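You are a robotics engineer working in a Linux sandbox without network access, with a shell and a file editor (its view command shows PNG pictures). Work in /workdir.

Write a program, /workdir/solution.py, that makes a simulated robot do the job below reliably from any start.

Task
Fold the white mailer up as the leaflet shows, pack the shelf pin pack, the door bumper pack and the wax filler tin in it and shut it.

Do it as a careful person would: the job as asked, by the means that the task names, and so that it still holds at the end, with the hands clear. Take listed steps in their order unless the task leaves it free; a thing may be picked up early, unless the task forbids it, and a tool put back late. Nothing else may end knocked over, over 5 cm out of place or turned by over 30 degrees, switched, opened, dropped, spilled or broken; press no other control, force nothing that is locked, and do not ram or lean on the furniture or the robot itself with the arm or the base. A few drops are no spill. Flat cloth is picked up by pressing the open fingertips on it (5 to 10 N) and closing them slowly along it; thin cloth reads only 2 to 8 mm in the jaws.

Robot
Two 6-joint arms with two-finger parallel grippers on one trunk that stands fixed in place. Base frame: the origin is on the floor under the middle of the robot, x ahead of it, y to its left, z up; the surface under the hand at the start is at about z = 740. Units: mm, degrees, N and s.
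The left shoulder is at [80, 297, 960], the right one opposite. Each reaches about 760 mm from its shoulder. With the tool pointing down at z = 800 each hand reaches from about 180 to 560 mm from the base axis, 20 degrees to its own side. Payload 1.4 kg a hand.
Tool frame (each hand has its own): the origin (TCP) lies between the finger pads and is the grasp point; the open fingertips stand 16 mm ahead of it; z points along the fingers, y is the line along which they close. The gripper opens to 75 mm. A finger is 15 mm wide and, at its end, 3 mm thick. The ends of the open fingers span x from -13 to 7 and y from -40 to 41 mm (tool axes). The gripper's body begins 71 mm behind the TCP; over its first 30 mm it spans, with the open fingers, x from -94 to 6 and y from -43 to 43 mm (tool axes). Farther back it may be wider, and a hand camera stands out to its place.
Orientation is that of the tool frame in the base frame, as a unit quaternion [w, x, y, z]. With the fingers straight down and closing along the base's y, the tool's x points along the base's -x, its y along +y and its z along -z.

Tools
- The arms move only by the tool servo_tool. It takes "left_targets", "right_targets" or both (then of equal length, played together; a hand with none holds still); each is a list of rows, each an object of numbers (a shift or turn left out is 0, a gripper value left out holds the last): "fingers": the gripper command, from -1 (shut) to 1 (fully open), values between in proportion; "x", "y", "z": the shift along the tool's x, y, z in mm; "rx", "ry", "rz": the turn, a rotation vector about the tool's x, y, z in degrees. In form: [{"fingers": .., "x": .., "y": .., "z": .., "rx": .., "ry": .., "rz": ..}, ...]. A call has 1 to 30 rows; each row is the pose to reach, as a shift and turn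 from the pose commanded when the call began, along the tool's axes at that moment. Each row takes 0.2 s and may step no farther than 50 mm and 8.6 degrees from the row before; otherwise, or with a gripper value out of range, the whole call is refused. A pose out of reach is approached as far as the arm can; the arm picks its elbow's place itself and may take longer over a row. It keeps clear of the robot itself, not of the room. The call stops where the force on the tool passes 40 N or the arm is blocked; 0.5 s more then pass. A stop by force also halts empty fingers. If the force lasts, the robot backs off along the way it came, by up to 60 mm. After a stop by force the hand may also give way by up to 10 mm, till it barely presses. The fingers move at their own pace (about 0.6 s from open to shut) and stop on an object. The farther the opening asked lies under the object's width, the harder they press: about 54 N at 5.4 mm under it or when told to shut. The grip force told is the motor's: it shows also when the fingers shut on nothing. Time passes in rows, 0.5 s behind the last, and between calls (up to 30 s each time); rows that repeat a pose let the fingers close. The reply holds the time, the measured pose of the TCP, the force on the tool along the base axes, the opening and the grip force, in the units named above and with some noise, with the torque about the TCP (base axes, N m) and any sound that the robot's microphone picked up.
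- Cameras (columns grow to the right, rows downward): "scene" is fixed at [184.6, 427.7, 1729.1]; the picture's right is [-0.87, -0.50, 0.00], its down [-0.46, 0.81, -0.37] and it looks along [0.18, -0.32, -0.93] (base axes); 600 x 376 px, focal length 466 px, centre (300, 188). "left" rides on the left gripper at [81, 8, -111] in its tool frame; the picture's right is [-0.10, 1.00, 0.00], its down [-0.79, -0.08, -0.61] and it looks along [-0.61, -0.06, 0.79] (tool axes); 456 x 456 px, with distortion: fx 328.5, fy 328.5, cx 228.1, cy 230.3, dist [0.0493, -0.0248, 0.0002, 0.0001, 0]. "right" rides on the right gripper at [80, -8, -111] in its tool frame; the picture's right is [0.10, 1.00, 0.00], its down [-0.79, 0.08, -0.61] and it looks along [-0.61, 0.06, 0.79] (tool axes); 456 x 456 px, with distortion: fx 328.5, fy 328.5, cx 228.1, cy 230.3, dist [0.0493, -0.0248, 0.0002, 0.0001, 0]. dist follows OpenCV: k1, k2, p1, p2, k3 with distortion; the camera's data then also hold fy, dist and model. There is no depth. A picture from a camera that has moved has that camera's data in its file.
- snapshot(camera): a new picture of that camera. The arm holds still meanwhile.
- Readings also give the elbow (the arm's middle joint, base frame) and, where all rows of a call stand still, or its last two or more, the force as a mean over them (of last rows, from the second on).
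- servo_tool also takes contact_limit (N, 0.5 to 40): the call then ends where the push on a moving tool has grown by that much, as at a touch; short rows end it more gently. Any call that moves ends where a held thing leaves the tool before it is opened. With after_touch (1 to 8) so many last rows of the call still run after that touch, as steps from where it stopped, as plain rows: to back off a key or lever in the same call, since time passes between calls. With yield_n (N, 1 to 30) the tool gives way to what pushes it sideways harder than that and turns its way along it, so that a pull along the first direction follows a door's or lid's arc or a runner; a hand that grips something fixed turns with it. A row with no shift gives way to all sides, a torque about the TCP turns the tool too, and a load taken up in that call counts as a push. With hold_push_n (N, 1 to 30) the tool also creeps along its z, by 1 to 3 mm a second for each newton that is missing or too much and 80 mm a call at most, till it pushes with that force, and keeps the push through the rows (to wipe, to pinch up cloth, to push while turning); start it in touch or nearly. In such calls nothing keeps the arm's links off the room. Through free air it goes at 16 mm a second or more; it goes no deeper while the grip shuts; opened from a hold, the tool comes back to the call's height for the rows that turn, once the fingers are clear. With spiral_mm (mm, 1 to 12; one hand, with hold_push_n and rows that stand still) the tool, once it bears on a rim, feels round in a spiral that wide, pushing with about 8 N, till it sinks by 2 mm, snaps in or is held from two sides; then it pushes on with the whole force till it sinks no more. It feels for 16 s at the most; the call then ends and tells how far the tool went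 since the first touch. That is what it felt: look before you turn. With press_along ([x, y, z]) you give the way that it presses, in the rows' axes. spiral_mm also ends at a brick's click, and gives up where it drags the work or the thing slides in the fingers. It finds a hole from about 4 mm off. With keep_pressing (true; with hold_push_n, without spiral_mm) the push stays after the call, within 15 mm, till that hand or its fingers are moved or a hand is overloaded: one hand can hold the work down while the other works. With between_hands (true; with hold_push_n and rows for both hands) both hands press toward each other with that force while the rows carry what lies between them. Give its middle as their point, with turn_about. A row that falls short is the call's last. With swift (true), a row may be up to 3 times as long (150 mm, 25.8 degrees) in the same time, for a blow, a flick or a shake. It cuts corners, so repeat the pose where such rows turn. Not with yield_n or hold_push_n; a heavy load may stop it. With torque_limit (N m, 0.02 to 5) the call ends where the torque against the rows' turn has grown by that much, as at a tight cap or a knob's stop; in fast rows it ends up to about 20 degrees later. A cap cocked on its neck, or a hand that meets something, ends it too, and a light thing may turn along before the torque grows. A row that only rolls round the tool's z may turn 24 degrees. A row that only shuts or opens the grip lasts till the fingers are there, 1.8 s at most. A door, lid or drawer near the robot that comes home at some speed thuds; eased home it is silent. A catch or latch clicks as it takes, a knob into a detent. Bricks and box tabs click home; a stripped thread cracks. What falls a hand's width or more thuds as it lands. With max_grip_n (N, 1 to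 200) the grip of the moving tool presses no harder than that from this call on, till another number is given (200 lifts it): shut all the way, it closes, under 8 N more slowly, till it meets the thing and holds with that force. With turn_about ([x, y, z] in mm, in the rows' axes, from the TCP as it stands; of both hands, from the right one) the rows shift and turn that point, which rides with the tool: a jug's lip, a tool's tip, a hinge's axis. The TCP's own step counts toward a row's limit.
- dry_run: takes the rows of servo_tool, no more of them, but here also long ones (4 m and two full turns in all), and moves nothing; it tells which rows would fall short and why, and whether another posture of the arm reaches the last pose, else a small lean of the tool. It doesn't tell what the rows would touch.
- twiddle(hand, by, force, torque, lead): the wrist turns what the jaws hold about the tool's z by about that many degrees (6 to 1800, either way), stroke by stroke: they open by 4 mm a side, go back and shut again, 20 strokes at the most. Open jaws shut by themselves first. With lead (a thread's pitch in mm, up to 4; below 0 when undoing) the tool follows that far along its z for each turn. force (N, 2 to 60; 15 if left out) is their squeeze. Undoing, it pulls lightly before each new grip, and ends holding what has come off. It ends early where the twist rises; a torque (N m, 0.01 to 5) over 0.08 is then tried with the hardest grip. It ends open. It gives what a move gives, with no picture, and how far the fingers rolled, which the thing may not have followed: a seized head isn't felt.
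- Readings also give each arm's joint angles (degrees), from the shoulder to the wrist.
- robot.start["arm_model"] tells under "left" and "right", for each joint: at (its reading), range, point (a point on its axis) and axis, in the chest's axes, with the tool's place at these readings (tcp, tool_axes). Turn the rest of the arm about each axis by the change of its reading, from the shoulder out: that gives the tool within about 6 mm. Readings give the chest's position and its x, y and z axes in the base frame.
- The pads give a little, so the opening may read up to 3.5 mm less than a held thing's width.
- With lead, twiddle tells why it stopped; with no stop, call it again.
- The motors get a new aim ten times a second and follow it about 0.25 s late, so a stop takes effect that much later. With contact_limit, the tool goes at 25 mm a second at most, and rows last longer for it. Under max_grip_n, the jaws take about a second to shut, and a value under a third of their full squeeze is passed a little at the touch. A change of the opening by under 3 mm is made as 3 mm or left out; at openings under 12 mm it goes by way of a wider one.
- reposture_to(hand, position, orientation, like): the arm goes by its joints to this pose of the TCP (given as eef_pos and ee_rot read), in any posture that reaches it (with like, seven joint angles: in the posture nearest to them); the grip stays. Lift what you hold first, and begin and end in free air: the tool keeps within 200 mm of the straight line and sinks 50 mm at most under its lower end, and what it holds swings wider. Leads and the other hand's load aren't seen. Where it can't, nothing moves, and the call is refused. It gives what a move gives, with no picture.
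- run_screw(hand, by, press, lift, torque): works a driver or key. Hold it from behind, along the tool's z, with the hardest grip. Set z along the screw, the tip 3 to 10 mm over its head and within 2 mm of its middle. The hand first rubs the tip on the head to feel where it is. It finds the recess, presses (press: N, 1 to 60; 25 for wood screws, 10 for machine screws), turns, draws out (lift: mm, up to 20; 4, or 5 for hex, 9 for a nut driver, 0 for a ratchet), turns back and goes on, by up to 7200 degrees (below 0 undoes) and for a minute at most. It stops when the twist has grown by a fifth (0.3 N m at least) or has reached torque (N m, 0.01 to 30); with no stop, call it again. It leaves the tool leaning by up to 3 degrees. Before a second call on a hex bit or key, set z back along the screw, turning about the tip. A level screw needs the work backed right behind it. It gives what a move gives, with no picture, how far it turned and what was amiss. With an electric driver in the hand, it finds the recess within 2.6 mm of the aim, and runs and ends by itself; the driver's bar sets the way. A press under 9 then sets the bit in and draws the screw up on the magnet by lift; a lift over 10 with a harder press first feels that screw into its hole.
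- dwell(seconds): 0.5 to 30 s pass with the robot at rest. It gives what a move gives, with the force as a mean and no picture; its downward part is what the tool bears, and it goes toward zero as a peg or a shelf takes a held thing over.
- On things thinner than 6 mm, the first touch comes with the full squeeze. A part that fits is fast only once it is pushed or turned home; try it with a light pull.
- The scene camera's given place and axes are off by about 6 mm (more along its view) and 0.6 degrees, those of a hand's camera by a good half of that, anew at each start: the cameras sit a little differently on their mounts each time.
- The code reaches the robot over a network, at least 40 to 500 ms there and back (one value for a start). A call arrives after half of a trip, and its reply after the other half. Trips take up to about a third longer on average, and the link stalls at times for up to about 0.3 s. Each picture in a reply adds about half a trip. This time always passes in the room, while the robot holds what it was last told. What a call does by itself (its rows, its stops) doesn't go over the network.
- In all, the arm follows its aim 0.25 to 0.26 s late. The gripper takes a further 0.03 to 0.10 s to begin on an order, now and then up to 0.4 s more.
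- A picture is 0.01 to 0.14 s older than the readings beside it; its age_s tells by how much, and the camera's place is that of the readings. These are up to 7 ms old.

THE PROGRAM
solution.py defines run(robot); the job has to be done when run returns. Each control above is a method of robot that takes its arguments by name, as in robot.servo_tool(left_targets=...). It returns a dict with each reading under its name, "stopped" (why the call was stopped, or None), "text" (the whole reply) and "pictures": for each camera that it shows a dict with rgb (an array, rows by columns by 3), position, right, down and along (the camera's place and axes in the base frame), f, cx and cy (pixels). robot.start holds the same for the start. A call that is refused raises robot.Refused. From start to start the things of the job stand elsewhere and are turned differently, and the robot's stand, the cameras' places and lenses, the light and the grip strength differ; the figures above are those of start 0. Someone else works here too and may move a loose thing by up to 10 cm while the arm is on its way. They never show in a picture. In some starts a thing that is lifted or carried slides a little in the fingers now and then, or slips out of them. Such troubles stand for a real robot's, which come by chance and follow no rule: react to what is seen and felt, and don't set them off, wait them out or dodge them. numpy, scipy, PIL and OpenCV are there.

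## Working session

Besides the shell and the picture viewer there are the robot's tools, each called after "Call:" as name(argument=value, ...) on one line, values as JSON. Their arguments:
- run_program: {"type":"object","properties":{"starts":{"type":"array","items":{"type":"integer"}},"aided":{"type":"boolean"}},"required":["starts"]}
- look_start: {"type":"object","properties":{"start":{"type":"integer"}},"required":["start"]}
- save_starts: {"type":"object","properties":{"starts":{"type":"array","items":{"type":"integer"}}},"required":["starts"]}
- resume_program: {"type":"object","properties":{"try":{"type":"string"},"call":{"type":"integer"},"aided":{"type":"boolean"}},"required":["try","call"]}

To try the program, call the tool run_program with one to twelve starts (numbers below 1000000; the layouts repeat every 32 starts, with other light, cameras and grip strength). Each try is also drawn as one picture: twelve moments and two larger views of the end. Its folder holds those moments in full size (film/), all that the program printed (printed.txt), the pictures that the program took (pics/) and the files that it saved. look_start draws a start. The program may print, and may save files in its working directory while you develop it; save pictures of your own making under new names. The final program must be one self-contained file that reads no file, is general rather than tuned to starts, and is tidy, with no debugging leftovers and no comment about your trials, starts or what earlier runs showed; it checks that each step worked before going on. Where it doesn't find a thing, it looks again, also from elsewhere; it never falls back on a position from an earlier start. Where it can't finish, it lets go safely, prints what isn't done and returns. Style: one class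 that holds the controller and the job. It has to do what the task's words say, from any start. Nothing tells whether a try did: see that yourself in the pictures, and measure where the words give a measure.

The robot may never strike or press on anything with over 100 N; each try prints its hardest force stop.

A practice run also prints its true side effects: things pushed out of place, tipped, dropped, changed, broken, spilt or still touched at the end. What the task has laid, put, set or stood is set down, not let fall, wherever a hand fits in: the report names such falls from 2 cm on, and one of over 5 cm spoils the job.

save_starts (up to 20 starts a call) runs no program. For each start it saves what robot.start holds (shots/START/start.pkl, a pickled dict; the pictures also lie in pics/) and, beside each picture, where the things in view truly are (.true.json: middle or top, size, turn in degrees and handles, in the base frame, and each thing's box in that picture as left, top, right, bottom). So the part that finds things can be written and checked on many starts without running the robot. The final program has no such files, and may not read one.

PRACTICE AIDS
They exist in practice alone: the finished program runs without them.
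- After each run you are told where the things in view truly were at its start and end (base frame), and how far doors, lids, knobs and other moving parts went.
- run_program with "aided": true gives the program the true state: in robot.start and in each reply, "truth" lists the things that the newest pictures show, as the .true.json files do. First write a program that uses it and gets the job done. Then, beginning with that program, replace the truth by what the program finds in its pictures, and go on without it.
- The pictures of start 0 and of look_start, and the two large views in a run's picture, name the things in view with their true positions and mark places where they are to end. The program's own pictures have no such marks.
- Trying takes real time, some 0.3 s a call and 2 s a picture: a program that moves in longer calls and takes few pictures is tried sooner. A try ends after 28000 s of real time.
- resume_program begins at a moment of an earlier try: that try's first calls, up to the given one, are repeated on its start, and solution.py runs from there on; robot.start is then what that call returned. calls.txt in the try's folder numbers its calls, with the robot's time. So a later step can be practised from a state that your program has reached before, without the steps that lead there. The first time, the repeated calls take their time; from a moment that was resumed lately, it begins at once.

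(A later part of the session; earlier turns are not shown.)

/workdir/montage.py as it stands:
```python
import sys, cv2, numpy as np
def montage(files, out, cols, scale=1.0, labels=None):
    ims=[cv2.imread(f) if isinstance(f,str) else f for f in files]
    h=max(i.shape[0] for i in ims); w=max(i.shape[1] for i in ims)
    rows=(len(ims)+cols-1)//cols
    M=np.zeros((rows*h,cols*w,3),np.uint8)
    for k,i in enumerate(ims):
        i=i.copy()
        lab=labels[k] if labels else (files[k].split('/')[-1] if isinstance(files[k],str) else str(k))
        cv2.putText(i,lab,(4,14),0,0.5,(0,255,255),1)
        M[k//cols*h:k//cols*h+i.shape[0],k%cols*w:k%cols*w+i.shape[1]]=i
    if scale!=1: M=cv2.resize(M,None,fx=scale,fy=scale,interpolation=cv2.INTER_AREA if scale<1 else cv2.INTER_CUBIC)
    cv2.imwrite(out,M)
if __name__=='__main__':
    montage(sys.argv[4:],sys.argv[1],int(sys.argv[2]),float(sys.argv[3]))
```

```bash
cd /workdir; cat src/a_math.py; cat src/b_motion.py
```

```text
"""Folds a roll-end mailer from its flat blank, packs three things in it and shuts it.

Units are mm, degrees and N. The box frame stands on the table under the middle of the
mailer's floor, with +y toward the lid; its +x side is called right. A hinge frame has x
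along the unfolded flap, y along the crease and z toward the inside of the box.
"""
import re

import cv2
import numpy as np
from scipy.ndimage import map_coordinates
from scipy.optimize import least_squares
from scipy.spatial.transform import Rotation

L, R = 'left', 'right'
SIGN = {L: 1, R: -1}
TABLE = 740.0
TIP = np.array([2.5, 0.0, 16.0])                    # middle between the fingertips, tool frame
PALM = np.array([6.0, 0.0, -71.0])                  # front edge of the gripper's body
LIMITS = np.array([[-148, 173], [-88, 118], [2, 175], [-88, 88], [2, 178], [-118, 118]], float)
STICTION = np.array([0.38, 0.9, 0.7, 0.5, 0.28, 0.42])   # how far each joint trails its aim
STIFFNESS = np.array([80.0, 80, 80, 10, 10, 10])         # N m per radian
DOWN = np.diag([-1.0, 1, -1])


def sin(a):
    return np.sin(np.radians(a))


def cos(a):
    return np.cos(np.radians(a))


def wrap(a):
    return (a + 180) % 360 - 180


def norm(v):
    return np.linalg.norm(v, axis=-1)


def heading(v):
    return np.degrees(np.arctan2(v[1], v[0]))


def pose(rot=np.eye(3), p=(0, 0, 0)):
    T = np.eye(4)
    T[:3, :3], T[:3, 3] = rot, p
    return T


def shift(x=0, y=0, z=0):
    return pose(p=(x, y, z))


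def rx(a):
    return pose([[1, 0, 0], [0, cos(a), -sin(a)], [0, sin(a), cos(a)]])


def ry(a):
    return pose([[cos(a), 0, sin(a)], [0, 1, 0], [-sin(a), 0, cos(a)]])


def rz(a):
    return pose([[cos(a), -sin(a), 0], [sin(a), cos(a), 0], [0, 0, 1]])


def turn(v):
    return pose(Rotation.from_rotvec(np.radians(v)).as_matrix())


def turn_of(T):
    return np.degrees(Rotation.from_matrix(T[:3, :3]).as_rotvec())


def inv(T):
    return pose(T[:3, :3].T, -T[:3, :3].T @ T[:3, 3])


def apply(T, p):
    return np.asarray(p, float) @ T[:3, :3].T + T[:3, 3]


def blend(A, B, t):
    """The tool pose a share t of the way from A to B, with the fingertips going straight."""
    T = A @ turn(t * turn_of(inv(A) @ B))
    return shift(*((1 - t) * apply(A, TIP) + t * apply(B, TIP) - apply(T, TIP))) @ T


def flat(x, y, yaw):
    return shift(x, y, TABLE) @ rz(yaw)


def unflat(T):
    return np.array([T[0, 3], T[1, 3], heading(T[:3, 0])])


def tool(camera, lean=0, toward=0):
    """Tool pose with the fingertips at the origin, pointing down, the camera at heading
    `camera`; its body then leans by `lean` to the heading `toward`."""
    return rz(toward) @ ry(lean) @ rz(camera - toward - 180) @ pose(DOWN) @ shift(*-TIP)


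def links(hand, q):
    """Frames of the six joints and of the tool."""
    s = SIGN[hand]
    steps = [shift(60, 300 * s, 960) @ rz(-s * q[0]), shift(20) @ ry(q[1]),
             shift(z=264) @ ry(q[2] - 90), shift(245, 0, 60) @ ry(q[3] - 90),
             shift(z=-74) @ rx(s * (q[4] - 90)), rz(s * q[5]) @ pose(DOWN), shift(44, 0, 166.3)]
    frames = [steps[0]]
    for step in steps[1:]:
        frames.append(frames[-1] @ step)
    return frames


def forward(hand, q):
    return links(hand, q)[-1]


def inverse(hand, T):
    """Joint angles for a tool pose, and how much room is left to any limit of the arm."""
    s = SIGN[hand]
    w = apply(T, [-44, 0, -166.3]) - [60, 300 * s, 960]
    azimuth = heading(w)
    local = rz(-azimuth) @ T
    yaw = np.degrees(np.arcsin(np.clip(local[1, 2], -1, 1)))
    pitch = heading([-local[2, 2], -local[0, 2]])
    roll = heading((rx(-yaw) @ ry(-pitch) @ local @ pose(DOWN))[:3, 0])
    out, up = norm(w[:2]) - 20 + 74 * sin(pitch), w[2] + 74 * cos(pitch)
    upper, fore, span = 264, np.hypot(245, 60), np.hypot(out, up)
    inner = np.clip((upper ** 2 + span ** 2 - fore ** 2) / (2 * upper * span), -1, 1)
    bend = np.clip((span ** 2 - upper ** 2 - fore ** 2) / (2 * upper * fore), -1, 1)
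    shoulder = heading([up, out]) - np.degrees(np.arccos(inner))
    elbow = np.degrees(np.arccos(bend)) + heading([245, 60])
    q = np.array([-s * azimuth, shoulder, elbow, pitch - shoulder - elbow + 180, 90 + s * yaw, s * roll])
    return q, min((q - LIMITS[:, 0]).min(), (LIMITS[:, 1] - q).min(), (upper + fore - span) / 2)


def jacobian(hand, q, point):
    """Metres that a point of the tool moves per radian of each joint."""
    s, F = SIGN[hand], links(hand, q)
    axes = [-s * F[0][:3, 2], F[1][:3, 1], F[2][:3, 1], F[3][:3, 1], s * F[4][:3, 0], -s * F[5][:3, 2]]
    return np.cross(axes, apply(F[6], point) - [f[:3, 3] for f in F[:6]]).T / 1000


def spheres(hand, q):
    """Middles and radii of balls that roughly cover the forearm, the hand and its camera."""
    F = links(hand, q)
    middles = list(apply(F[6], [[0, 0, 0], [81, 8 * SIGN[hand], -111], [-44, 0, -60], [-44, 0, -120]]))
    middles += [F[4][:3, 3], F[3][:3, 3], (F[2][:3, 3] + F[3][:3, 3]) / 2]
    return np.array(middles), np.array([20, 30, 62, 55, 48, 45, 45])


def clearance(q):
    """Least gap between the two arms, and between either and the robot's own bench."""
    balls = [spheres(hand, angles) for hand, angles in q.items()]
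    gaps = [(np.hypot(np.maximum(p[:, 0] - 165, 0), np.maximum(p[:, 2] - 845, 0)) - r).min() for p, r in balls]
    if len(balls) == 2:
        (a, ra), (b, rb) = balls
        gaps.append((norm(a[:, None] - b) - ra[:, None] - rb).min())
    return min(gaps)


def build_panels():
    """name: (parent, hinge frame in the parent's frame, outline in its own frame)."""
    def mirrored(half):
        return half + [(x, -y) for x, y in half[::-1]]

    def sided(points, s):
        return [(x, s * y) for x, y in points][::s]

    ear = [(0, 2.5), (55.9, 2.5), (55.9, 46.7), (31.5, 60.2), (0, 62.4)]
    wing = [(0, 1.6), (18.7, 7.6), (28.7, 15.6), (38.7, 27.1), (55.7, 53.6), (55.7, 93.4), (0, 112.9)]
    panels = {
        'floor': (None, shift(z=1.5), mirrored([(-93.2, -61.5), (93.2, -61.5)])),
        'front': ('floor', shift(y=-61.5) @ rz(-90),
                  mirrored([(0, -90), (64.3, -90), (64.3, -10.5), (56.9, -7.4), (53.8, -0.1)])),
        'back': ('floor', shift(y=61.5) @ rz(90), mirrored([(0, -90), (64.9, -90)])),
        'lid': ('back', shift(64.9), mirrored([(0, -81.3), (119.9, -81.3)])),
        'tuck': ('lid', shift(119.9), mirrored([(0, -77), (36.7, -76.2), (51, -70.3), (56.9, -56)]))}
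    for side, s in ((R, 1), (L, -1)):
        panels[side + ' outer'] = ('floor', shift(93.2 * s) @ rz(90 - 90 * s), mirrored([(0, -62.7), (65, -62.7)]))
        panels[side + ' top'] = (side + ' outer', shift(65), mirrored([(0, -58.7), (6.8, -58.7)]))
        panels[side + ' inner'] = (side + ' top', shift(6.8), mirrored(
            [(0, -58.7), (61.3, -55.7), (61.3, -43), (65, -42), (65, -23), (61.3, -22)]))
        panels[side + ' front ear'] = ('front', shift(y=90 * s) @ rz(90 * s), sided(ear, -s))
        panels[side + ' back ear'] = ('back', shift(y=-90 * s) @ rz(-90 * s), sided(ear, s))
        panels[side + ' wing'] = ('lid', shift(y=-81.3 * s) @ rz(-90 * s), sided(wing, s))
    return panels


PANELS = build_panels()


class Trouble(Exception):
    """A step cannot be carried out or did not work."""


class Job:
    def __init__(self, robot):
        self.robot = robot
        self.reply = robot.start
        self.offset = {h: np.zeros(6) for h in SIGN}      # true joint angles minus their readings
        self.sent = {h: self.read(h) for h in SIGN}       # the pose that the robot was last told
        self.q = {h: self.joints(h) for h in SIGN}        # the true joint angles last aimed at
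        self.way = {h: np.zeros(6) for h in SIGN}         # the way that each joint last went
        self.trim = {h: np.zeros(6) for h in SIGN}
        self.force = {h: np.zeros(3) for h in SIGN}       # what each hand is to press with ...
        self.contact = {h: TIP for h in SIGN}             # ... at this point of the tool
        self.gap = {h: 75.0 for h in SIGN}
        self.heard = ''
        self.box = np.eye(4)
        self.angle = dict.fromkeys(PANELS, 0.0)
        self.things = {}                                  # name: (x, y, yaw) of what is still to be packed
        self.near = self.far = self.left = 0              # how far the table is known to be free

    # ---------------------------------------------------------------- arms

    def read(self, hand):
        w, x, y, z = self.reply[hand + '_ee_rot']
        return pose(Rotation.from_quat([x, y, z, w]).as_matrix(), self.reply[hand + '_eef_pos'])

    def joints(self, hand):
        return inverse(hand, self.read(hand))[0] + self.offset[hand]

    def actual(self, hand):
        return forward(hand, self.joints(hand))

    def aim(self, hand):
        return forward(hand, self.q[hand])

    def opening(self, hand):
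        return self.reply[hand + '_finger_gap']

    def solve(self, hand, T):
        q, room = inverse(hand, T)
        if room < 1:
            raise Trouble(f'the {hand} hand cannot reach {T[:3, 3].round()}')
        return q

    def choose(self, hand, options, poses, room=6):
        """The first option whose poses the hand reaches with room to spare, else the roomiest."""
        return max(options, key=lambda option: min(room, *(inverse(hand, T)[1] for T in poses(*option))))

    def play(self, paths, gaps=None, forces=None, **options):
        """Runs paths of true joint angles. The aims lead the soft joints by their friction
        and by what it takes to press with the wanted force."""
        aims, fingers = {}, {}
        for hand, path in paths.items():
            before = self.force[hand]
            after = np.array((forces or {}).get(hand, before), float)
            aims[hand] = [inverse(hand, self.sent[hand])[0]]
            for i, q in enumerate(path):
                last = self.force[hand]
                self.force[hand] = before + (after - before) * min(1, (i + 1) / np.clip(len(path) - 1, 1, 3))
                self.way[hand] = np.clip(self.way[hand] + (q - self.q[hand]) / 0.2, -1, 1)
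                self.q[hand] = q
                J = jacobian(hand, q, self.contact[hand])
                give = np.degrees(np.r_[self.force[hand] @ J[:, :3], min(last, self.force[hand], key=norm) @ J[:, 3:]] / STIFFNESS)
                aim = q - self.offset[hand] + STICTION * self.way[hand] + self.trim[hand] + give
                for _ in range(20):                       # the robot takes no aim that lies in its bench
                    if not norm(give) or clearance({hand: aim}) > 4:
                        break
                    aim[3:] -= give[3:] / 20
                aims[hand].append(np.clip(aim, LIMITS[:, 0] + 1, LIMITS[:, 1] - 1))
            wanted = (gaps or {}).get(hand)
            fingers[hand] = np.broadcast_to(self.gap[hand] if wanted is None else wanted, len(path))
            self.gap[hand] = fingers[hand][-1]
        self.stream([{h: (forward(h, aims[h][i + 1]), fingers[h][i]) for h in paths}
                     for i in range(len(path))], options)

    def stream(self, rows, options):
        """Sends rows of {hand: (pose, opening)} in as many calls as it takes."""
        for _ in range(40):
            fine, before = [], self.sent
            for row in rows:
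                steps = [inv(before[h]) @ T for h, (T, _) in row.items()]
                n = int(max(max(norm(D[:3, 3]) / 45, norm(turn_of(D)) / 8.2) for D in steps)) + 1
                fine += [{h: (blend(before[h], T, (i + 1) / n), gap) for h, (T, gap) in row.items()} for i in range(n)]
                before = {h: T for h, (T, _) in row.items()}
            targets = {}
            for row in fine[:30]:
                for hand, (T, gap) in row.items():
                    D = inv(self.sent[hand]) @ T
                    values = [*D[:3, 3], *turn_of(D), np.clip(gap / 37.5 - 1, -1, 1)]
                    keys = ('x', 'y', 'z', 'rx', 'ry', 'rz', 'fingers')
                    targets.setdefault(hand + '_targets', []).append(dict(zip(keys, map(float, values))))
            self.reply = self.robot.servo_tool(**targets, **options)
            self.heard += self.reply.get('heard', '')
            stopped = self.reply['stopped']
            short = [key for key in self.reply if 'out of reach' in key]
            done = min(30, len(fine))
            for hand, (T, _) in fine[done - 1].items():
                self.sent[hand] = self.read(hand) if stopped or any(hand in key for key in short) else T
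            if short or (stopped and 'left the tool' not in stopped):
                for hand in rows[0]:
                    self.q[hand], self.force[hand] = self.joints(hand), np.zeros(3)
                raise Trouble(stopped or f'{short[0]}: {self.reply[short[0]]}')
            if stopped:
                found = re.search(r'row (\d+)', stopped)
                done = min(int(found[1]) if found else done, len(fine) - 1)
            rows = fine[done:]
            if not rows:
                return
        raise Trouble('a move does not come to its end')

    def move_both(self, goals, gaps=None, forces=None, step=30, swing=6, by_joints=False, wait=0, **options):
        """Leads each hand through its list of poses; an opening may be given for each pose."""
        gaps = gaps or {}
        paths, fingers = {h: [] for h in goals}, {h: [] for h in goals}
        at, opening = {h: self.aim(h) for h in goals}, dict(self.gap)
        for k in range(len(next(iter(goals.values())))):
            def between(h, t):
                if by_joints:
                    return forward(h, (1 - t) * inverse(h, at[h])[0] + t * self.solve(h, goals[h][k]))
                return blend(at[h], goals[h][k], t)

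            parts = [inv(between(h, i / 4)) @ between(h, (i + 1) / 4) for h in goals for i in range(4)]
            n = int(4 * max(max(norm(D[:3, 3]) / step, norm(turn_of(D)) / swing) for D in parts) - 1e-3) + 1
            for h in goals:
                paths[h] += [self.solve(h, between(h, (i + 1) / n)) for i in range(n)]
                if np.ndim(gaps.get(h)):
                    fingers[h] += list(np.linspace(opening[h], gaps[h][k], n + 1)[1:])
                    opening[h] = gaps[h][k]
                else:
                    fingers[h] += [self.gap[h] if gaps.get(h) is None else gaps[h]] * n
                at[h] = goals[h][k]
        self.play({h: p + p[-1:] * wait for h, p in paths.items()},
                  {h: f + f[-1:] * wait for h, f in fingers.items()}, forces, **options)

    def move(self, hand, poses, gap=None, force=None, **options):
        self.move_both({hand: poses if isinstance(poses, list) else [poses]}, {hand: gap},
                       None if force is None else {hand: force}, **options)

    def press(self, hand, down, rows=4):
        self.play({hand: [self.q[hand]] * rows}, forces={hand: (0, 0, -down)})

    def fingers(self, hand, gap, rows=2, **options):
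        self.play({hand: [self.q[hand]] * rows}, {hand: gap}, **options)

    def grip(self, hand, newtons):
        """Shuts the fingers where they are and tells the opening."""
        self.fingers(hand, 0, rows=4, max_grip_n=newtons)
        return self.opening(hand)

    def settle(self, hand):
        """Works off what is left of the hand's error in free air."""
        for _ in range(2):
            if norm(apply(self.actual(hand), TIP) - apply(self.aim(hand), TIP)) < 1.2:
                return
            error = self.q[hand] - self.joints(hand)
            slack = inverse(hand, self.sent[hand])[0] - inverse(hand, self.read(hand))[0]
            self.way[hand] = np.where(abs(error) > 0.08, np.sign(error), np.clip(slack / STICTION, -1, 1))
            self.trim[hand] += np.where(error * slack > 0, np.clip(slack - STICTION * self.way[hand], -1, 1)
                                        * (abs(slack) > STICTION), 0)
            self.play({hand: [self.q[hand]]})

    def raised(self, T, height):
        return shift(z=max(0, TABLE + height - apply(T, TIP)[2])) @ T

    def travel(self, goals, gaps=None, height=100, **options):
        """Takes hands up to a height, across and down to their goals; round by their own
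        sides where the direct way is too narrow."""
        for hand in goals:
            self.trim[hand], self.contact[hand] = np.zeros(6), TIP
        if any(norm(self.force[h]) or apply(self.aim(h), TIP)[2] < TABLE + height - 5 for h in goals):
            self.move_both({h: [self.raised(self.aim(h), height)] for h in goals}, forces={h: (0, 0, 0) for h in goals})
        stops = {h: [self.raised(T, height), T] for h, T in goals.items()}
        over = {h: self.solve(h, stops[h][0]) for h in goals}
        room = [clearance({**self.q, **{h: (1 - t) * self.q[h] + t * over[h] for h in goals}}) for t in np.linspace(0, 1, 15)]
        if min(room) < min(room[0], room[-1], 8) - 3:
            stops = {h: [self.aside(h)] + stops[h] for h in goals}
        self.move_both(stops, gaps, step=42, swing=8, by_joints=True, **options)

    def aside(self, hand):
        return shift(270, 400 * SIGN[hand], TABLE + 200) @ tool(180)

    def park(self, *hands, height=100):
        self.travel({h: self.aside(h) for h in hands}, height=height)

    # ---------------------------------------------------------------- the mailer's geometry

    def hinge(self, name, angle=None, box=None):
        """Frame of a panel's crease."""
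        parent, frame, _ = PANELS[name]
        if parent is None:
            return (self.box if box is None else box) @ frame
        return self.panel(parent, angle, box) @ frame

    def panel(self, name, angle=None, box=None):
        return self.hinge(name, angle, box) @ ry(-(angle or self.angle)[name])

    def across(self, H, x, z, tilt, along=0, lean=0, aside=0):
        """Tool pose that closes across the crease H. The point `aside` from the middle of the
        fingertips toward the crease's parent lies at (x, z), and `along` farther from the robot
        than the crease's origin. The body tilts over the parent and leans toward the robot."""
        away = np.sign(H[0, 1])
        return H @ shift(x, along * away, z) @ ry(-tilt) @ shift(aside) @ tool(-90 * away, lean, -90 * away)
```

```bash
cd /workdir; cat src/d_steps.py; cat src/dev.py; cat mk.py; cat last.sh
```

```text
    # ---------------------------------------------------------------- folding

    def pinch_up(self, hand, name, width, tilt, along=0, lean=0):
        """Creases a flap that lies on the table or stands at a slope: one fingertip presses on
        the crease, the other takes the flap's edge, and the hand tilts about the first."""
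        H, start = self.hinge(name), self.angle[name]
        span = width * cos(start) + 2
        wide = min(74, span + (7 if start < 10 else 16))

        def at(t, gap, height=0.0):
            return self.across(H, -3, 0.5 + height, t, along, lean, gap / 2)

        def tips():
            """Heights of the fingertip on the crease and of the one at the edge."""
            T = self.actual(hand)
            out = T[:3, 1] * np.sign(T[:3, 1] @ H[:3, 0]) * self.opening(hand) / 2
            return apply(T, TIP)[2] - out[2], apply(T, TIP)[2] + out[2]

        level = 2
        self.travel({hand: at(level, wide, 10 + width * sin(start))}, {hand: wide}, max_grip_n=16)
        self.move(hand, at(level, wide, 7), step=12)
        self.settle(hand)
        self.move(hand, at(level, wide, -0.5), step=4)
        self.contact[hand] = apply(inv(self.aim(hand)) @ H, [-3, along * np.sign(H[0, 1]), 0])
        self.press(hand, 16)
        if start < 10:
            crease = tips()[0]
            self.move(hand, at(-7, wide, 5), swing=3)
            table = tips()[1]
            level = np.degrees((table - crease) / wide)
            for _ in range(3):
                self.move(hand, at(level, wide), swing=2)
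                miss = 0.5 - (tips()[1] - tips()[0] - table + crease)
                if abs(miss) < 0.3:
                    break
                level += np.degrees(miss / wide)
        if start < 10:
            self.move(hand, at(level, span - 2), gap=width - 4.5, wait=4)
        else:
            self.move(hand, at(level, span - 2), gap=0, wait=4, max_grip_n=10)
        self.fingers(hand, 0, 3, max_grip_n=10)
        self.note(f'pinched {np.array(tips()) - TABLE}', hand)
        span = max(self.opening(hand) + 2, span - 8)
        self.move(hand, [at(t, span) for t in np.linspace(level, tilt, 9)[1:]], swing=4)
        self.note('tilted', hand)
        free = min(74, width + 12)
        self.move(hand, at(tilt, free), gap=75, force=(0, 0, -4), wait=1)
        self.move(hand, [at(tilt, free, 8), at(tilt / 2, free, 14), at(0, free, 18)], force=(0, 0, 0))
        self.angle[name] = 0.6 * (start + tilt) - 7

    def stand_up(self, hand, name, width, along, leans):
        """Folds a flap so far over that it springs back to upright; ends holding it."""
        for tilt in (46, 66):
            self.pinch_up(hand, name, width, tilt, along, leans[0])
            self.look_at(hand, name)
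        H, depth, start = self.hinge(name), width - 30, self.angle[name]

        def at(a, lean, out=0.0):
            return self.across(H, (depth + out) * cos(a), (depth + out) * sin(a), a - 90, along, lean)

        start, lean = self.choose(hand, [(start + more, lean) for more in (2, 8, 14, 20) for lean in leans],
                                  lambda a, lean: [at(a, lean, 36), at(a, lean)])
        self.move(hand, at(start, lean, 36), gap=40)
        self.move(hand, at(start, lean), step=8)
        self.note(f'at {start:.0f} {lean}', hand)
        self.grip(hand, 35)
        self.note('gripped', hand)
        held = self.adopt(hand, name)
        H = self.hinge(name)
        self.move(hand, [H @ ry(-a) @ held for a in np.linspace(self.angle[name], 156, 20)], force=(0, 0, -4), wait=1)
        self.note('over', hand)
        self.move(hand, [H @ ry(-a) @ held for a in range(150, 89, -5)], force=(0, 0, 0))
        self.note('back', hand)
        self.angle[name] = 88

    def adopt(self, hand, name):
        """Takes the mailer's place and the flap's angle from the hand that holds the flap
        by its faces. Tells the hand's pose in the flap's frame."""
        T = inv(self.hinge(name)) @ self.actual(hand)
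        x, _, z = apply(T, TIP)
        self.angle[name] = heading([-T[0, 2], -T[2, 2]])
        self.box = shift(*(x - z * cos(self.angle[name]) / sin(self.angle[name])) * self.hinge(name)[:3, 0]) @ self.box
        return inv(self.panel(name)) @ self.actual(hand)

    def let_go(self, hand, gap=26, rise=45):
        self.fingers(hand, gap)
        self.move(hand, self.aim(hand) @ shift(z=-rise), force=(0, 0, 0))

    def carry(self, hand, stops):
        """Slides the mailer through poses (x, y, yaw) by a wall that the hand holds."""
        held, path, at = inv(self.box) @ self.aim(hand), [], unflat(self.box)
        for stop in stops:
            n = int(abs(stop[2] - at[2]) / 10) + 1
            path += [flat(*(at + (np.array(stop) - at) * (i + 1) / n)) for i in range(n)]
            at = np.array(stop, float)
        self.move(hand, [shift(z=3) @ B @ held for B in [self.box] + path] + [path[-1] @ held], step=16, swing=4)
        self.box = path[-1]

    def hold_down(self, hand, x, y, lean=35, toward=0, newtons=14):
        """Pins the mailer to the table with shut fingertips at (x, y) of the box frame."""
        T = self.box @ shift(x, y, 2) @ tool(-90, lean, toward)
        self.travel({hand: shift(z=12) @ T}, {hand: 0}, max_grip_n=20)
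        self.move(hand, T, step=6)
        self.press(hand, newtons)

    def twist_in(self, hand, name, radius, height, top, rest):
        """Takes an upright flap from above and rolls it about its crease, to `top` and back."""
        H = self.hinge(name)
        up = np.sign(H[2, 1])

        def at(a, rise=0.0):
            return H @ ry(-a) @ shift(radius, up * (height + rise)) @ rx(-90 * up) @ tool(180)

        start = self.angle[name]
        self.travel({hand: at(start, 45)}, {hand: 36}, height=apply(at(0, 55), TIP)[2] - TABLE)
        self.note('above', hand)
        self.move(hand, at(start), step=12)
        self.note('down', hand)
        self.grip(hand, 30)
        self.note('gripped', hand)
        self.move(hand, [at(a) for a in np.linspace(start, top, 24)[1:]], swing=8, wait=1)
        self.note('over', hand)
        self.move(hand, [at(a) for a in np.linspace(top, rest, 10)[1:]], swing=8)
        self.let_go(hand, 22)
        self.angle[name] = rest

    def raise_back(self, hand):
        """Turns the back wall upright by the ear on the hand's side and keeps it there, pressed
        to the table. It takes two grips, as the wrist cannot follow a whole right angle."""
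        H, s = self.hinge('back'), SIGN[hand]
        aside = 90 + 26 * cos(self.angle[hand + ' back ear'])

        def at(a, slant, back=0.0):
            return H @ ry(-a) @ shift(30, s * aside, 26) @ ry(90 - slant) @ tool(180) @ shift(z=-back)

        for _ in range(4):
            start = self.angle['back']
            slant, = self.choose(hand, [(k,) for k in range(44, 92, 2)],
                                 lambda k: [at(start, k), self.raised(at(start, k, 36), 75)], room=4)
            top = min(92, 144 - slant)
            self.travel({hand: at(start, slant, 36)}, {hand: 30}, height=75)
            self.move(hand, at(start, slant), step=8)
            self.note(f'at {start} {slant}', hand)
            self.grip(hand, 50)
            self.note('gripped', hand)
            self.contact[hand] = apply(inv(self.aim(hand)) @ H, [0, s * aside, 0])
            self.move(hand, [at(a, slant) for a in np.linspace(start, top, 16)[1:]], force=(0, 0, -5), wait=1)
            self.note('raised', hand)
            if top == 92:
                break
            self.angle['back'] = 0.6 * top - 12
            self.move(hand, [at(a, slant) for a in np.linspace(top, self.angle['back'], 7)[1:]], force=(0, 0, 0))
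            self.let_go(hand, rise=36)
            self.look_at(hand, 'back')
        self.angle['back'] = 90
        self.contact[hand] = TIP
        self.press(hand, 16)
        self.note('held', hand)

    def lift_side(self, hand):
        """Takes the creased inner wall by its faces and swings the whole side upright."""
        H, bend = self.hinge(hand + ' outer'), self.angle[hand + ' inner'] + 3

        def at(a, most, lean, reach=36.0):
            slope = min(a + bend, most)
            x, z = 71.8 * cos(a) + reach * cos(slope), 71.8 * sin(a) + reach * sin(slope)
            return self.across(H, x, z, slope - 90, 0, lean)

        way = self.choose(hand, [(most, lean) for most in (110, 100, 90, 82) for lean in (24, 32, 40, 47)],
                          lambda *way: [at(0, *way, 90), at(0, *way), at(85, *way)])
        self.travel({hand: at(0, *way, 90)}, {hand: 28})
        self.move(hand, at(0, *way), step=10)
        self.note(way, hand)
        self.grip(hand, 30)
        self.note('gripped', hand)
        self.move(hand, [at(a, *way) for a in range(5, 86, 5)], step=12)
        self.note('lifted', hand)
        self.move(hand, [at(a, *way) for a in range(75, 44, -10)], step=14)
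        self.fingers(hand, 50)
        self.move(hand, at(45, *way, 85))
        self.angle[hand + ' outer'] = 42

    def roll_side(self, hand):
        """One finger pushes the inner wall over the top while the other drops outside the outer
        wall; the jaws close on both, and the palm presses the tabs home."""
        H = self.hinge(hand + ' outer')

        def at(x, z, tilt, gap, along, lean):
            return self.across(H, x, z, -tilt, along, lean, gap / 2)

        over = [(110, 125, 45, 58, 0, 25), (95, 68, 52, 58, 0, 25), (60, 88, 52, 58, 4, 28),
                (25, 103, 50, 58, 8, 32), (-5, 102, 48, 58, 10, 36), (-30, 90, 45, 58, 12, 40),
                (-45, 68, 22, 54, 16, 42), (-44, 50, 8, 50, 24, 45), (-34, 36, 2, 38, 30, 45),
                (-22, 28, 0, 26, 34, 45), (-9, 24, 0, 10.5, 36, 45)]
        self.move(hand, [at(*k) for k in over[:2]], gap=58)
        for k in over[2:]:
            self.move(hand, at(*k), gap=[k[3]], step=7, swing=4)
            self.note(k, hand)
        self.heard, self.contact[hand] = '', PALM
        self.move(hand, at(-9, 13, 0, 10.5, 36, 45), step=4)
        for newtons in (12, 20, 26, 31, 35, 38):
            self.press(hand, newtons, 4)
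            self.note(newtons, hand)
            if 'click' in self.heard:
                break
        self.press(hand, 0, 4)
        self.angle.update({hand + part: 90 for part in (' outer', ' top', ' inner', ' front ear', ' back ear')})

    def step_turn(self):
        """Turns the blank till its front wall lies to the right, where the left hand can fold it."""
        self.locate()
        corners = np.vstack(self.footprint(self.box))
        self.near, self.far, self.left = corners[:, 0].min(), max(corners[:, 0].max(), 685), max(corners[:, 1].max(), 340)
        for _ in range(6):
            x, y, yaw = unflat(self.box)
            goal_x = max(410, self.near + 70)
            for goal_y in np.arange(150, self.left - 85, 10):
                goal_yaw = np.interp(goal_y, [150, 300], [-5, 20])
                stops = [(x, goal_y, yaw)] * int(goal_y > y + 10) + [(goal_x, goal_y, goal_yaw)]
                if self.room(self.route(stops)) > min(48, self.room([self.box]) - 2):
                    break
            self.note(f'goal {goal_x:.0f} {goal_y:.0f} {goal_yaw:.0f} room {self.room(self.route(stops)):.0f}')
            if abs(x - goal_x) < 20 and abs(y - goal_y) < 30 and abs(yaw - goal_yaw) < 10:
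                return self.park(R)
            self.drag(self.route(stops))
            self.travel({h: self.raised(self.aim(h), 100) for h in SIGN})
            self.locate()
        raise Trouble('the blank does not turn')

    def step_front(self):
        self.locate()
        self.stand_up(L, 'front', 64.3, -35, (0, 6, 12, 18))
        self.angle.update({'left front ear': -15, 'right front ear': -15})

    def step_carry(self):
        self.carry(L, [(400, 200, -50), (385, YC, -90)])
        self.let_go(L)

    def step_front_ears(self):
        self.locate()
        self.hold_down(R, 200, 25, 38)
        for side in (R, L):
            self.look_at(L, 'front')
            self.look_at(L, side + ' front ear')
            self.twist_in(L, side + ' front ear', 34, 38, 154, 84)

    def step_back_ears(self):
        for side in (R, L):
            self.locate()
            self.stand_up(L, side + ' back ear', 55.9, 34, (16, 22))
            self.let_go(L)

    def step_crease_sides(self):
        self.park(R)
        for side in (R, L):
            self.locate()
            self.pinch_up(L, side + ' inner', 65, 52, along=33, lean=10)
            self.look_at(L, side + ' inner')

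    def step_back(self):
        self.locate()
        self.raise_back(L)

    def step_right_lift(self):
        self.locate()
        self.lift_side(R)

    def step_right_roll(self):
        self.snap(R)
        self.locate()
        self.roll_side(R)
        self.snap(R)
        self.let_go(R, 24)
        self.snap(R)

    def footprint(self, box):
        """Outlines of all panels, seen from above."""
        return [apply(self.panel(name, box=box), np.c_[outline, np.zeros(len(outline))])[:, :2]
                for name, (_, _, outline) in PANELS.items()]

    def route(self, stops):
        """Poses that lead the mailer through stops (x, y, yaw), kept between the robot's bench
        and whatever stands at the back of the table."""
        path, at = [], unflat(self.box)
        for stop in stops:
            change = np.array(stop) - at
            n = int(max(abs(change[2]) / 8, norm(change[:2]) / 25)) + 1
            for x, y, yaw in at + np.outer(np.arange(1, n + 1) / n, change):
                xs = np.vstack(self.footprint(flat(0, 0, yaw)))[:, 0]
                path.append(flat(np.clip(x, 176 - xs.min(), self.far - xs.max()), y, yaw))
            at = at + change
        return path

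    def room(self, path):
        """How near the mailer comes to the middle of a loose thing along a path."""
        return min([-cv2.pointPolygonTest(outline.astype(np.float32), (float(x), float(y)), True)
                    for box in path for outline in self.footprint(box) for x, y, _ in self.things.values()] + [999])

    def pointing(self, hand, p):
        """Tool pose that points down at p and leans toward the shoulder as far as the reach calls for."""
        back = np.array([60, 300 * SIGN[hand]]) - p[:2]
        return shift(*p) @ tool(heading(back) - 70 * SIGN[hand], np.interp(norm(back), [330, 680], [0, 52]), heading(back))

    def drag(self, path):
        """Slides the flat blank along as much of a path as two pressed fingertips can do at one go."""
        path, options = [self.box] + path, {}
        spots = [(x, y) for x in (-200, -125, -60, 0, 60, 125, 200) for y in (-95, -30, 30, 95, 185, 270)
                 if abs(x) <= (200 if abs(y) < 50 else 125 if y < 100 else 60 if y < 200 else 0)]
        for hand in SIGN:
            options[hand] = []
            for spot in spots:
                poses, balls = [], []
                for p in (apply(box, (*spot, 2)) for box in path):
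                    q, room = inverse(hand, self.pointing(hand, p))
                    if room < 15 or clearance({hand: q}) < 20 or p[0] < self.near + 15 or p[1] > self.left - 15:
                        break
                    poses.append(forward(hand, q))
                    balls.append(spheres(hand, q))
                options[hand].append((np.array(spot), poses, balls))
        best = (0, 0, None)
        for a, left, left_balls in options[L]:
            for b, right, right_balls in options[R]:
                gaps = [min((norm(p[:, None] - q) - r[:, None] - s).min(), p[0, 1] - q[0, 1] - 60)
                        for (p, r), (q, s) in zip(left_balls, right_balls)]
                n = np.argmax(np.array(gaps + [0]) < 15)
                best = max(best, (n, -abs(norm(a - b) - 240) - norm(a + b - (0, 90)) / 4, {L: left[:n], R: right[:n]}),
                           key=lambda choice: choice[:2])
        n, _, poses = best
        if n < 2:
            raise Trouble('the hands find no hold to slide the blank')
        self.travel({h: shift(z=12) @ poses[h][0] for h in SIGN}, {L: 0, R: 0}, max_grip_n=20)
        self.move_both({h: poses[h][:1] for h in SIGN}, step=5)
        self.play({h: [self.q[h]] * 4 for h in SIGN}, forces={h: (0, 0, -10) for h in SIGN})
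        self.note('pressed', L)
        self.move_both({h: poses[h][1:] for h in SIGN}, step=14, wait=1)
        for _ in range(2):
            lag = {h: (apply(poses[h][-1], TIP) - apply(self.actual(h), TIP))[:2] for h in SIGN}
            self.move_both({h: [shift(*np.clip(lag[h], -20, 20)) @ self.aim(h)] for h in SIGN}, step=8, wait=1)
        self.note('dragged', L)
        self.note('dragged', R)
        self.play({h: [self.joints(h)] * 2 for h in SIGN}, forces={h: (0, 0, 0) for h in SIGN})
        self.box = path[n - 1]

    STEPS = ['turn', 'front', 'carry', 'front_ears', 'crease_sides', 'back_ears', 'back', 'right_lift', 'right_roll']


import sys, pickle, traceback, builtins
np.set_printoptions(precision=1,suppress=True,linewidth=200)
LOG=open('log.txt','w')
def print(*a): LOG.write(' '.join(map(str,a))+'\n'); LOG.flush()
OFF18={'left':[-0.88,-0.27,0.64,-0.7,-1.24,5.44],'right':[-0.34,0.2,-0.03,-0.53,-1.49,-3.37]}
def tname(n):
    n=n[13:].replace(' wall top',' top').replace(' wall','').replace('lid wing','wing').replace(' flap','')
    return n
def short(n): return ''.join(w[0] for w in n.split()) if ' ' in n else n
class Proxy:
    def __init__(s,r,n): s.r=r; s.n=n; s.start=r.start; s.Refused=r.Refused; s.truth={}; s.B=None; s.eat(r.start)
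    def eat(s,r):
        for t in r.get('truth',[]):
            if 'now' in t and t['name'].startswith('white mailer '): s.truth[tname(t['name'])]=t['now']
            if t['name']=='white mailer': s.B=(*t['centre'][:2],t['yaw'],t['tilt'])
            if not t['name'].startswith('white'): s.truth[t['name']]=t
    def __getattr__(s,name):
        def call(**k):
            r=getattr(s.r,name)(**k); s.n+=1; s.eat(r)
            if r.get('stopped') or r.get('heard'): print(f'  [{s.n}] !!',r.get('stopped') or '',r.get('heard',''))
            return r
        return call
JOINTS=False
class Dev(Job):
    seen={}
    def note(s,tag,hand=None):
        p=s.robot; ch={k:v for k,v in p.truth.items() if k in PANELS and abs(v-s.seen.get(k,0))>1.4}; s.seen.update(ch); o=''
        if p.B and p.B!=s.seen.get('B'): s.seen['B']=p.B; o=f' B{tuple(round(v) for v in p.B)}'
        if hand:
            Bi=inv(s.box); t=apply(Bi@s.actual(hand),TIP); e=t-apply(Bi@s.aim(hand),TIP)
            o=f'{hand[0]} {t.round().astype(int)} e{e.round().astype(int)} F{(Bi[:3,:3]@s.reply[hand+"_force"]).round().astype(int)} g{s.opening(hand)}/{s.reply[hand+"_grip_force"]:.0f}'+o
            if norm(e)>5 and JOINTS: o+=f' dq{s.joints(hand)-s.q[hand]} w{s.way[hand].round().astype(int)}'
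        print(f'[{p.n}] {tag}',o,*[f'{short(k)}:{v:.0f}' for k,v in ch.items()])
    def snap(s,cam): return s.robot.snapshot(camera=cam)
    if TRUTH:
        def locate(s):
            s.snap('scene'); s.box=flat(*s.robot.B[:3]); s.note('locate')
            s.things={k:(*t['centre'][:2],t.get('yaw',0)) for k,t in s.robot.truth.items() if k in('shelf pin pack','door bumper pack','wax filler tin')}
        def look_at(s,hand,name):
            s.snap(hand); s.note(f'look {name} (model {s.angle[name]:.0f})'); s.angle[name]=s.robot.truth.get(name,s.angle[name])
            if s.robot.B: s.box=flat(*s.robot.B[:3])
def run(robot):
    st=pickle.loads(STATE) if STATE else None
    p=Proxy(robot,st['n'] if st else 0); j=Dev(p); states={}
    if st: j.__dict__.update(st['job']); p.truth={**st['truth'],**p.truth}; p.B=p.B or st['B']; Dev.seen=dict(st['truth'])
    elif TRUTH:
        j.offset={h:np.array(o) for h,o in OFF18.items()}; j.q={h:j.joints(h) for h in SIGN}
    def keep(name):
        states[name]=pickle.dumps(dict(n=p.n,job={k:v for k,v in j.__dict__.items() if k not in('robot','reply')},truth=p.truth,B=p.B)); pickle.dump(states,open('states.pkl','wb'))
    steps=Job.STEPS[Job.STEPS.index(FIRST):]
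    try:
        for name in steps:
            keep(name); print(f'== {name} [{p.n}] t={j.reply["time_s"]:.0f}')
            if name==UNTIL: break
            getattr(j,'step_'+name)()
        else: keep('end'); print(f'== end [{p.n}] t={j.reply["time_s"]:.0f}')
    except Exception: print('  File '+' < '.join(f'{f.name}:{f.lineno}' for f in traceback.extract_tb(sys.exc_info()[2])[::-1])+'\n'+repr(sys.exc_info()[1]))
    if TRUTH: j.snap('scene'); j.note('last')
    return j
# mk.py [first [until [try [statename]]]] [-v]: build dev solution.py ; -v = vision instead of truth
import sys,glob,pickle,os
a=[x for x in sys.argv[1:] if x[:1]!='-']+['']*4
src=''.join(open(f).read() for f in sorted(glob.glob('src/[a-f]_*.py')))
st=None
if a[2]:
    d=glob.glob(f'runs/{a[2]}*')[0]; st=pickle.load(open(d+'/states.pkl','rb'))[a[3] or a[0]]; print('resume',os.path.basename(d),'call',pickle.loads(st)['n'])
open('solution.py','w').write(src+f'\nSTATE={st!r}\nFIRST={a[0]!r} or Job.STEPS[0]\nUNTIL={a[1]!r}\nYC={os.environ.get("YC",170)}\nTRUTH={"-v" not in sys.argv}\n'+open('src/dev.py').read()+''.join(open(f'ex/{x[2:]}.py').read() for x in sys.argv if x[:2]=='-x'))
#!/bin/bash
# usage: last.sh [cols] [scale] [glob]
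cd /workdir; d=$(ls -d runs/* | sort | tail -1); echo $d; cut -c1-260 $d/log.txt
rm -f v/a.png; f=$(ls $d/pics/${3:-*}.png | grep -v '/000_'); [ -n "$f" ] && python3 montage.py v/a.png ${1:-5} ${2:-0.7} $f
```

```bash
cd /workdir; cat ex/e16.py; cat ex/e17.py; cat sim.py; cut -c1-220 runs/033*/log.txt | tail -40; cut -c1-220 runs/023*/log.txt | tail -30
```

```text
def run(robot):
    c=Arm2(robot,OFF18,STATE); B=pose(Rz(-91),[462,108,740]); h='left'
    def t(x):
        tr(c,x,h,B)
    def st(t,y,z):
        sn,k=sc(t); return B@tool([-89.5,y,z],[0,sn,-k],[0,-1,0])
    c.snap(h); G=c.goal(h)
    c.go({h:[G]*2},{h:fv(15)}); c.go({h:[st(20,20,35),st(45,45,24)]},step=8); t('lean'); c.snap(h)
    c.pt[h]=np.array([6,0,-71.])
    c.go({h:[st(45,45,24)]*4},{h:fv(10.5)}); t('gap')
    for z in (16,10,6):
        c.go({h:[st(45,45,z)]*2},step=3); t(z)
    c.go({h:st(45,45,10)})
    for F in (10,18,25,31):
        c.push(h,[0,0,-F],4); t(f'p{F}'); c.jshow(h)
    c.snap(h); c.snap('right')
    c.push(h,[0,0,-15]); c.push(h,[0,0,0]); c.go({h:[st(45,45,20)]*3},{h:fv(30)}); t('o30'); c.snap(h)
def run(robot):
    c=Arm2(robot,OFF18,STATE); B=pose(Rz(-91),[462,108,740]); h='left'
    def t(x):
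        tr(c,x,h,B)
    c.snap(h); G=c.goal(h); print(inv(B)@G)
    c.pt[h]=np.array([6,0,-71.])
    for F in (8,16,22,28,33):
        try: c.push(h,[0,0,-F],4)
        except Exception as e: print(e); break
        t(f'p{F}'); c.jshow(h)
    c.snap(h); c.snap('right')
    c.push(h,[0,0,-15]); c.push(h,[0,0,0]); c.go({h:[pose(p=[0,0,8])@G]*3},{h:fv(30)}); t('o30'); c.snap(h)
# kinematic dry run of solution.py: reach, arm/bench clearance, hand body vs table and panels
import sys,pickle,numpy as np,cv2
src=open('solution.py').read().replace("LOG=open('log.txt','w')","LOG=open('/tmp/simlog.txt','w')").replace("'states.pkl','wb'","'/dev/null','wb'")
G={}; exec(src,G); globals().update({k:v for k,v in G.items() if k not in('print','run') and k[0]!='_'})
BODY=np.array([[x,y,z] for x in(-94,-70,-44,-20,6) for y in(-43,-20,0,20,43) for z in(-71,-101)]+[[-44+32*cos(a),32*sin(a),z] for a in range(0,360,45) for z in(-125,-150,-185)],float)
CAMB=np.array([[81+x,y,-111+z] for x in(-21,21) for y in(-21,0,21) for z in(-18,12)],float)
def fingers(g): return np.array([[x,s*(g/2+t),z] for s in(1,-1) for z,xs,th in((16,(-2,6),2),(-9,(-14,6),7),(-40,(-34,-14,6),14),(-65,(-52,-22,6),20)) for x in xs for t in(0,th)],float)
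class Fake:
    Refused=KeyError
    def __init__(s,st,B,items):
        s.items=items
        s.start=dict(st); s.t=0; s.job=None; s.B0=B; s.rep={}; s.n=0; s.start['truth']=[] if G['STATE'] else s.truth()
    def truth(s):
        b=s.B0 if s.job is None or not s.job.box[2,3] else unflat(s.job.box)
        return [dict(name='white mailer',centre=[b[0],b[1],741],yaw=b[2],tilt=0)]+s.items+([dict(name='white mailer '+k,now=v) for k,v in s.job.angle.items()] if s.job else [])
    def reply(s):
        r=dict(s.start); r['truth']=s.truth(); r['time_s']=s.t; r['stopped']=None; s.n+=1
        for h,T in s.T.items():
            j=s.job; T=forward(h,j.q[h]-j.offset[h]); q=Rotation.from_matrix(T[:3,:3]).as_quat()
            r[h+'_eef_pos']=T[:3,3]; r[h+'_ee_rot']=[q[3],*q[:3]]; r[h+'_finger_gap']=max(j.gap[h],2.2)
        if s.job.force[L][2]<-25 or s.job.force[R][2]<-25: r['heard']='click, click'
        return r
    def worst(s,k,v,w=''):
        import inspect
        f=sys._getframe(); names=[]
        while f: names.append((f.f_code.co_name,f.f_lineno)); f=f.f_back
        step=[n for n,l in names if n.startswith('step_')]; sub=[f'{n}:{l}' for n,l in names if n not in('worst','check','servo_tool','call','stream','play','move','move_both','travel','hook')][0]
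        d=s.rep.setdefault(step[0] if step else '-',{})
        if v<d.get(k,(1e9,))[0]: d[k]=(v,sub,w)
    def check(s,Q,gaps,transit):
        j=s.job; q=dict(j.q); n=len(next(iter(Q.values())))
        PF={k:inv(j.panel(k)) for k in PANELS} if j.box[2,3] else {}
        for i in range(n):
            q.update({h:Q[h][i] for h in Q}); s.worst('clear',clearance(q))
            for h in Q:
                T=forward(h,q[h]); qq,room=inverse(h,T); s.worst('room',room,h[0]+str(np.argmin(np.minimum(qq-LIMITS[:,0],LIMITS[:,1]-qq))))
                P=apply(T,np.r_[BODY,CAMB+[0,8*SIGN[h],0]]); s.worst('table',P[:,2].min()-TABLE)
                if transit: P=np.r_[P,apply(T,fingers(j.gap[h]))]
                for k,F in PF.items():
                    p=apply(F,P); o=np.array(PANELS[k][2],np.float32); lo,hi=o.min(0),o.max(0)
                    d=np.hypot(norm(np.maximum(np.maximum(lo-p[:,:2],p[:,:2]-hi),0)),p[:,2]); m=d.argmin()
                    if abs(F[2,2])<.99 and d[m]<12: s.worst('panel',np.hypot(min(0,cv2.pointPolygonTest(o,tuple(map(float,p[m,:2])),True)),p[m,2])-1.5,f'{h[0]} {k} '+('body' if m<len(BODY) else 'cam' if m<len(BODY)+len(CAMB) else 'finger'))
    def servo_tool(s,**k):
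        for h in s.T:
            T0=s.T[h]
            for w in k.get(h+'_targets',[]):
                T=T0@shift(w['x'],w['y'],w['z'])@turn([w['rx'],w['ry'],w['rz']]); D=inv(s.T[h])@T
                assert norm(D[:3,3])<50 and norm(turn_of(D))<8.6,(s.n,D)
                s.T[h]=T
        s.t+=.8+.2*len(k.get('left_targets',k.get('right_targets'))); return s.reply()
    def __getattr__(s,n): return lambda **k: s.reply()
import json,glob
N=int((sys.argv+[18])[1]); th={t['name']:t for g in glob.glob(f'shots/{N}/pics/*.true.json') for t in json.load(open(g))['things']}
f=Fake(pickle.load(open(f'shots/{N}/start.pkl','rb')),[*th['white mailer']['centre'][:2],th['white mailer']['yaw']],[t for k,t in th.items() if k in('shelf pin pack','door bumper pack','wax filler tin')])
play=Job.play
def hook(j,Q,gaps=None,forces=None,**k):
    if f.job is None: f.job=j; f.T=dict(j.sent)
    f.check(Q,gaps,sys._getframe(2).f_code.co_name=='travel' and sys._getframe(1).f_locals.get('by_joints')); play(j,Q,gaps,forces,**k)
Job.play=hook; init=Job.__init__
def init2(j,r): init(j,r); f.T=dict(j.sent); f.job=None
Job.__init__=init2
rep0=f.reply
def rep1():
    if f.job is None: r=dict(f.start); r['truth']=[] if G['STATE'] else f.truth(); return r
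    return rep0()
f.reply=rep1
G['run'](f)
for st,d in f.rep.items(): print(f'{st[5:]:12}',*[f'{k} {v[0]:.0f}'+(f' ({v[1]} {v[2]})' if v[0]<{'room':6,'clear':8,'table':10,'panel':8}[k] else '')+';' for k,v in d.items()])
t=open('/tmp/simlog.txt').read(); print(t[t.find('  File'):][-700:] if '  File' in t else 'ok', 'calls',f.n,'time',round(f.t))
== back [204] t=433
[205] locate  B(383, 182, -91, 0)
[207] at 0.0 82 l [-93  91  28] e[-2  0  0] F[1 3 1] g30.3/0
[208] gripped l [-93  90  27] e[-2 -1 -1] F[-1  0  2] g2.2/53 B(383, 186, -92, 0)
[209] raised l [-90  48  36] e[ 1 -5 -4] F[ 1 -1  8] g2.2/53 B(378, 185, -91, 0) back:61
[213] look back (model 25)  B(380, 185, -91, 0) back:24
[215] at 24.1 54 l [-90  83  41] e[-2  2  4] F[0 3 0] g30.0/0
[216] gripped l [-90  81  38] e[-2 -1  0] F[1 3 0] g2.2/53 B(380, 186, -91, 0) lbe:90
[217] raised l [-88  36  31] e[ 0 -3 -1] F[-2 -1  8] g2.2/54 back:90
[221] look back (model 42)  B(380, 185, -91, 0) back:38 lbe:82
[223] at 37.6 44 l [-90  71  39] e[-2 -1 -1] F[1 0 1] g30.0/0
[224] gripped l [-90  70  36] e[-2 -2 -4] F[0 1 2] g2.2/53 B(380, 186, -91, 0) lbe:90
[225] raised l [-87  31  27] e[ 1 -7 -4] F[ 0 -2  9] g2.2/53 B(374, 185, -90, 0) back:91
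[226] held l [-87  26  22] e[  1 -11  -8] F[-1 -6 22] g2.2/53
== right_lift [226] t=479
[227] locate 
[229] (100, 24) r [196   0  16] e[-1  0 -2] F[ 1 -1  2] g28.1/0
[230] gripped r [195   1  16] e[-2  1 -1] F[ 1 -1  1] g2.2/33
[231] lifted r [104  -1 107] e[11 -1 -1] F[ 6 -3 -1] g2.2/33 B(373, 184, -91, 1) rfe:85 rt:3 ro:74 rbe:88
== right_roll [234] t=498
[236] locate  B(374, 184, -91, 0) front:77 rfe:80 ro:34 rbe:85
[238] (60, 88, 52, 58, 4, 28) r [171   4  68] e[0 0 1] F[ 2  0 -2] g58.1/0 ri:25 ro:48 rbe:87
[239] (25, 103, 50, 58, 8, 32) r [139   8  81] e[ 2  0 -1] F[ 2  0 -2] g58.1/0 rfe:82 ri:30 ro:65
[240] (-5, 102, 48, 58, 10, 36) r [109  10  79] e[ 1  0 -3] F[ 3 -1  1] g58.1/0 rfe:87 ri:31 rt:4 ro:82 rbe:89
[241] (-30, 90, 45, 58, 12, 40) r [83 13 71] e[-1  1  0] F[ 2 -1  1] g58.1/0 rfe:91 ri:48 rt:12 ro:90
[242] (-45, 68, 22, 54, 16, 42) r [68 22 69] e[-5  6  9] F[ 5 -3  4] g55.1/1 B(375, 184, -91, 0) ri:69 rt:15
[243] (-44, 50, 8, 50, 24, 45) r [69 28 56] e[-5  4  8] F[ 2 -1  2] g49.6/1 ri:94
[244] (-34, 36, 2, 38, 30, 45) r [75 31 47] e[-4  1 10] F[ 5 -1  3] g37.4/2 ri:117 rt:14
[245] (-22, 28, 0, 26, 34, 45) r [80 35 45] e[-5  1 16] F[ 7 -5  8] g30.3/28 B(376, 184, -90, 0) ri:120 rt:17
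[246] (-9, 24, 0, 10.5, 36, 45) r [81 37 46] e[-8  1 21] F[-1 -3  9] g27.8/28 B(377, 183, -90, 0) ri:118 rt:23 lbe:88
[248] 12 r [84 37 41] e[-5  1 27] F[ 6 -9 25] g24.1/28 B(377, 183, -89, 0) rt:29
[249] 20 r [88 36 33] e[-2  0 19] F[ 5 -8 29] g21.5/25 rt:36
  [250] !! stopped in row 4 (right hand): the arm was blocked; the commanded pose is now the measured one 
  File stream:298 < play:269 < press:336 < roll_side:601 < step_right_roll:670 < run:806
Trouble('stopped in row 4 (right hand): the arm was blocked; the commanded pose is now the measured one')
[251] last  B(381, 186, -90, 1) rt:43
[[ -0.   -1.   -0.  -88.8]
 [ -0.7   0.    0.7  21.9]
 [ -0.7   0.   -0.7  27.7]
 [  0.    0.    0.    1. ]]
[144] p8 l tip [-88.1  29.4  12.9] e [ 0.7 -1.4 -1.3] F [-0. -0.  7.] g 10.7 1.5 low:90.4 liw:119.3 lwt:58.9 lfe:90.0 fw:82.4 rfe:-25.1 [463.0, 108.0, 741.0] -92.0 0
   jerr [-0.15, 1.99, 1.21, 3.33, -0.34, -0.15] F [-0.4, 0.1, 7.4] M [-0.05, 0.42, -0.01] q [17.6, 33.7, 124.3, -18.7, 101.9, 5.7]
[145] p16 l tip [-88.6  28.1  11.6] e [ 0.3 -2.7 -2.6] F [ 1. -1. 13.] g 10.4 0.4 liw:117.6 lwt:61.0
   jerr [-0.1, 4.02, 2.48, 6.5, -0.57, -0.27] F [-0.6, -0.5, 13.3] M [0.02, 0.57, 0.04] q [17.6, 33.7, 124.3, -18.5, 101.8, 5.9]
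[146] p22 l tip [-89.3  26.7   9.7] e [-0.5 -4.1 -4.5] F [ 0.  0. 19.] g 10.4 0.5 liw:113.9 lwt:64.9 [463.0, 108.0, 742.0] -92.0 0
   jerr [0.04, 5.43, 3.23, 9.23, -0.54, -0.24] F [0.1, -0.1, 19.2] M [0.09, 0.83, 0.16] q [17.5, 33.9, 124.5, -18.6, 101.6, 5.8]
[147] p28 l tip [-90.4  21.9   4.1] e [ -1.6  -8.9 -10.1] F [ 2. -1. 25.] g 10.4 0.0 liw:109.6 lwt:69.6
   jerr [0.01, 6.5, 3.9, 11.6, -0.74, -0.15] F [-1.5, -1.6, 25.0] M [0.17, 0.92, 0.26] q [17.5, 34.4, 124.8, -18.4, 101.6, 5.8]
!! 148 {'heard': 'click, click'}
[148] p33 l tip [-89.9  20.5   1.3] e [ -1.  -10.4 -12.9] F [ 1.  2. 27.] g 10.4 0.0 liw:99.5 lwt:80.2 fw:83.5 [462.0, 108.0, 742.0] -92.0 0
   jerr [-0.27, 7.4, 4.53, 14.12, -1.4, -0.63] F [1.9, -0.9, 26.8] M [0.03, 1.23, 0.13] q [17.8, 34.8, 125.0, -18.8, 102.1, 6.3]
[153] o30 l tip [-88.9  29.3  19.4] e [-0.  -1.6 -2.8] F [-0.  1. -2.] g 30.3 0.0 liw:89.8 lwt:89.5 fw:86.9 [462.0, 109.0, 741.0] -92.0 0
```

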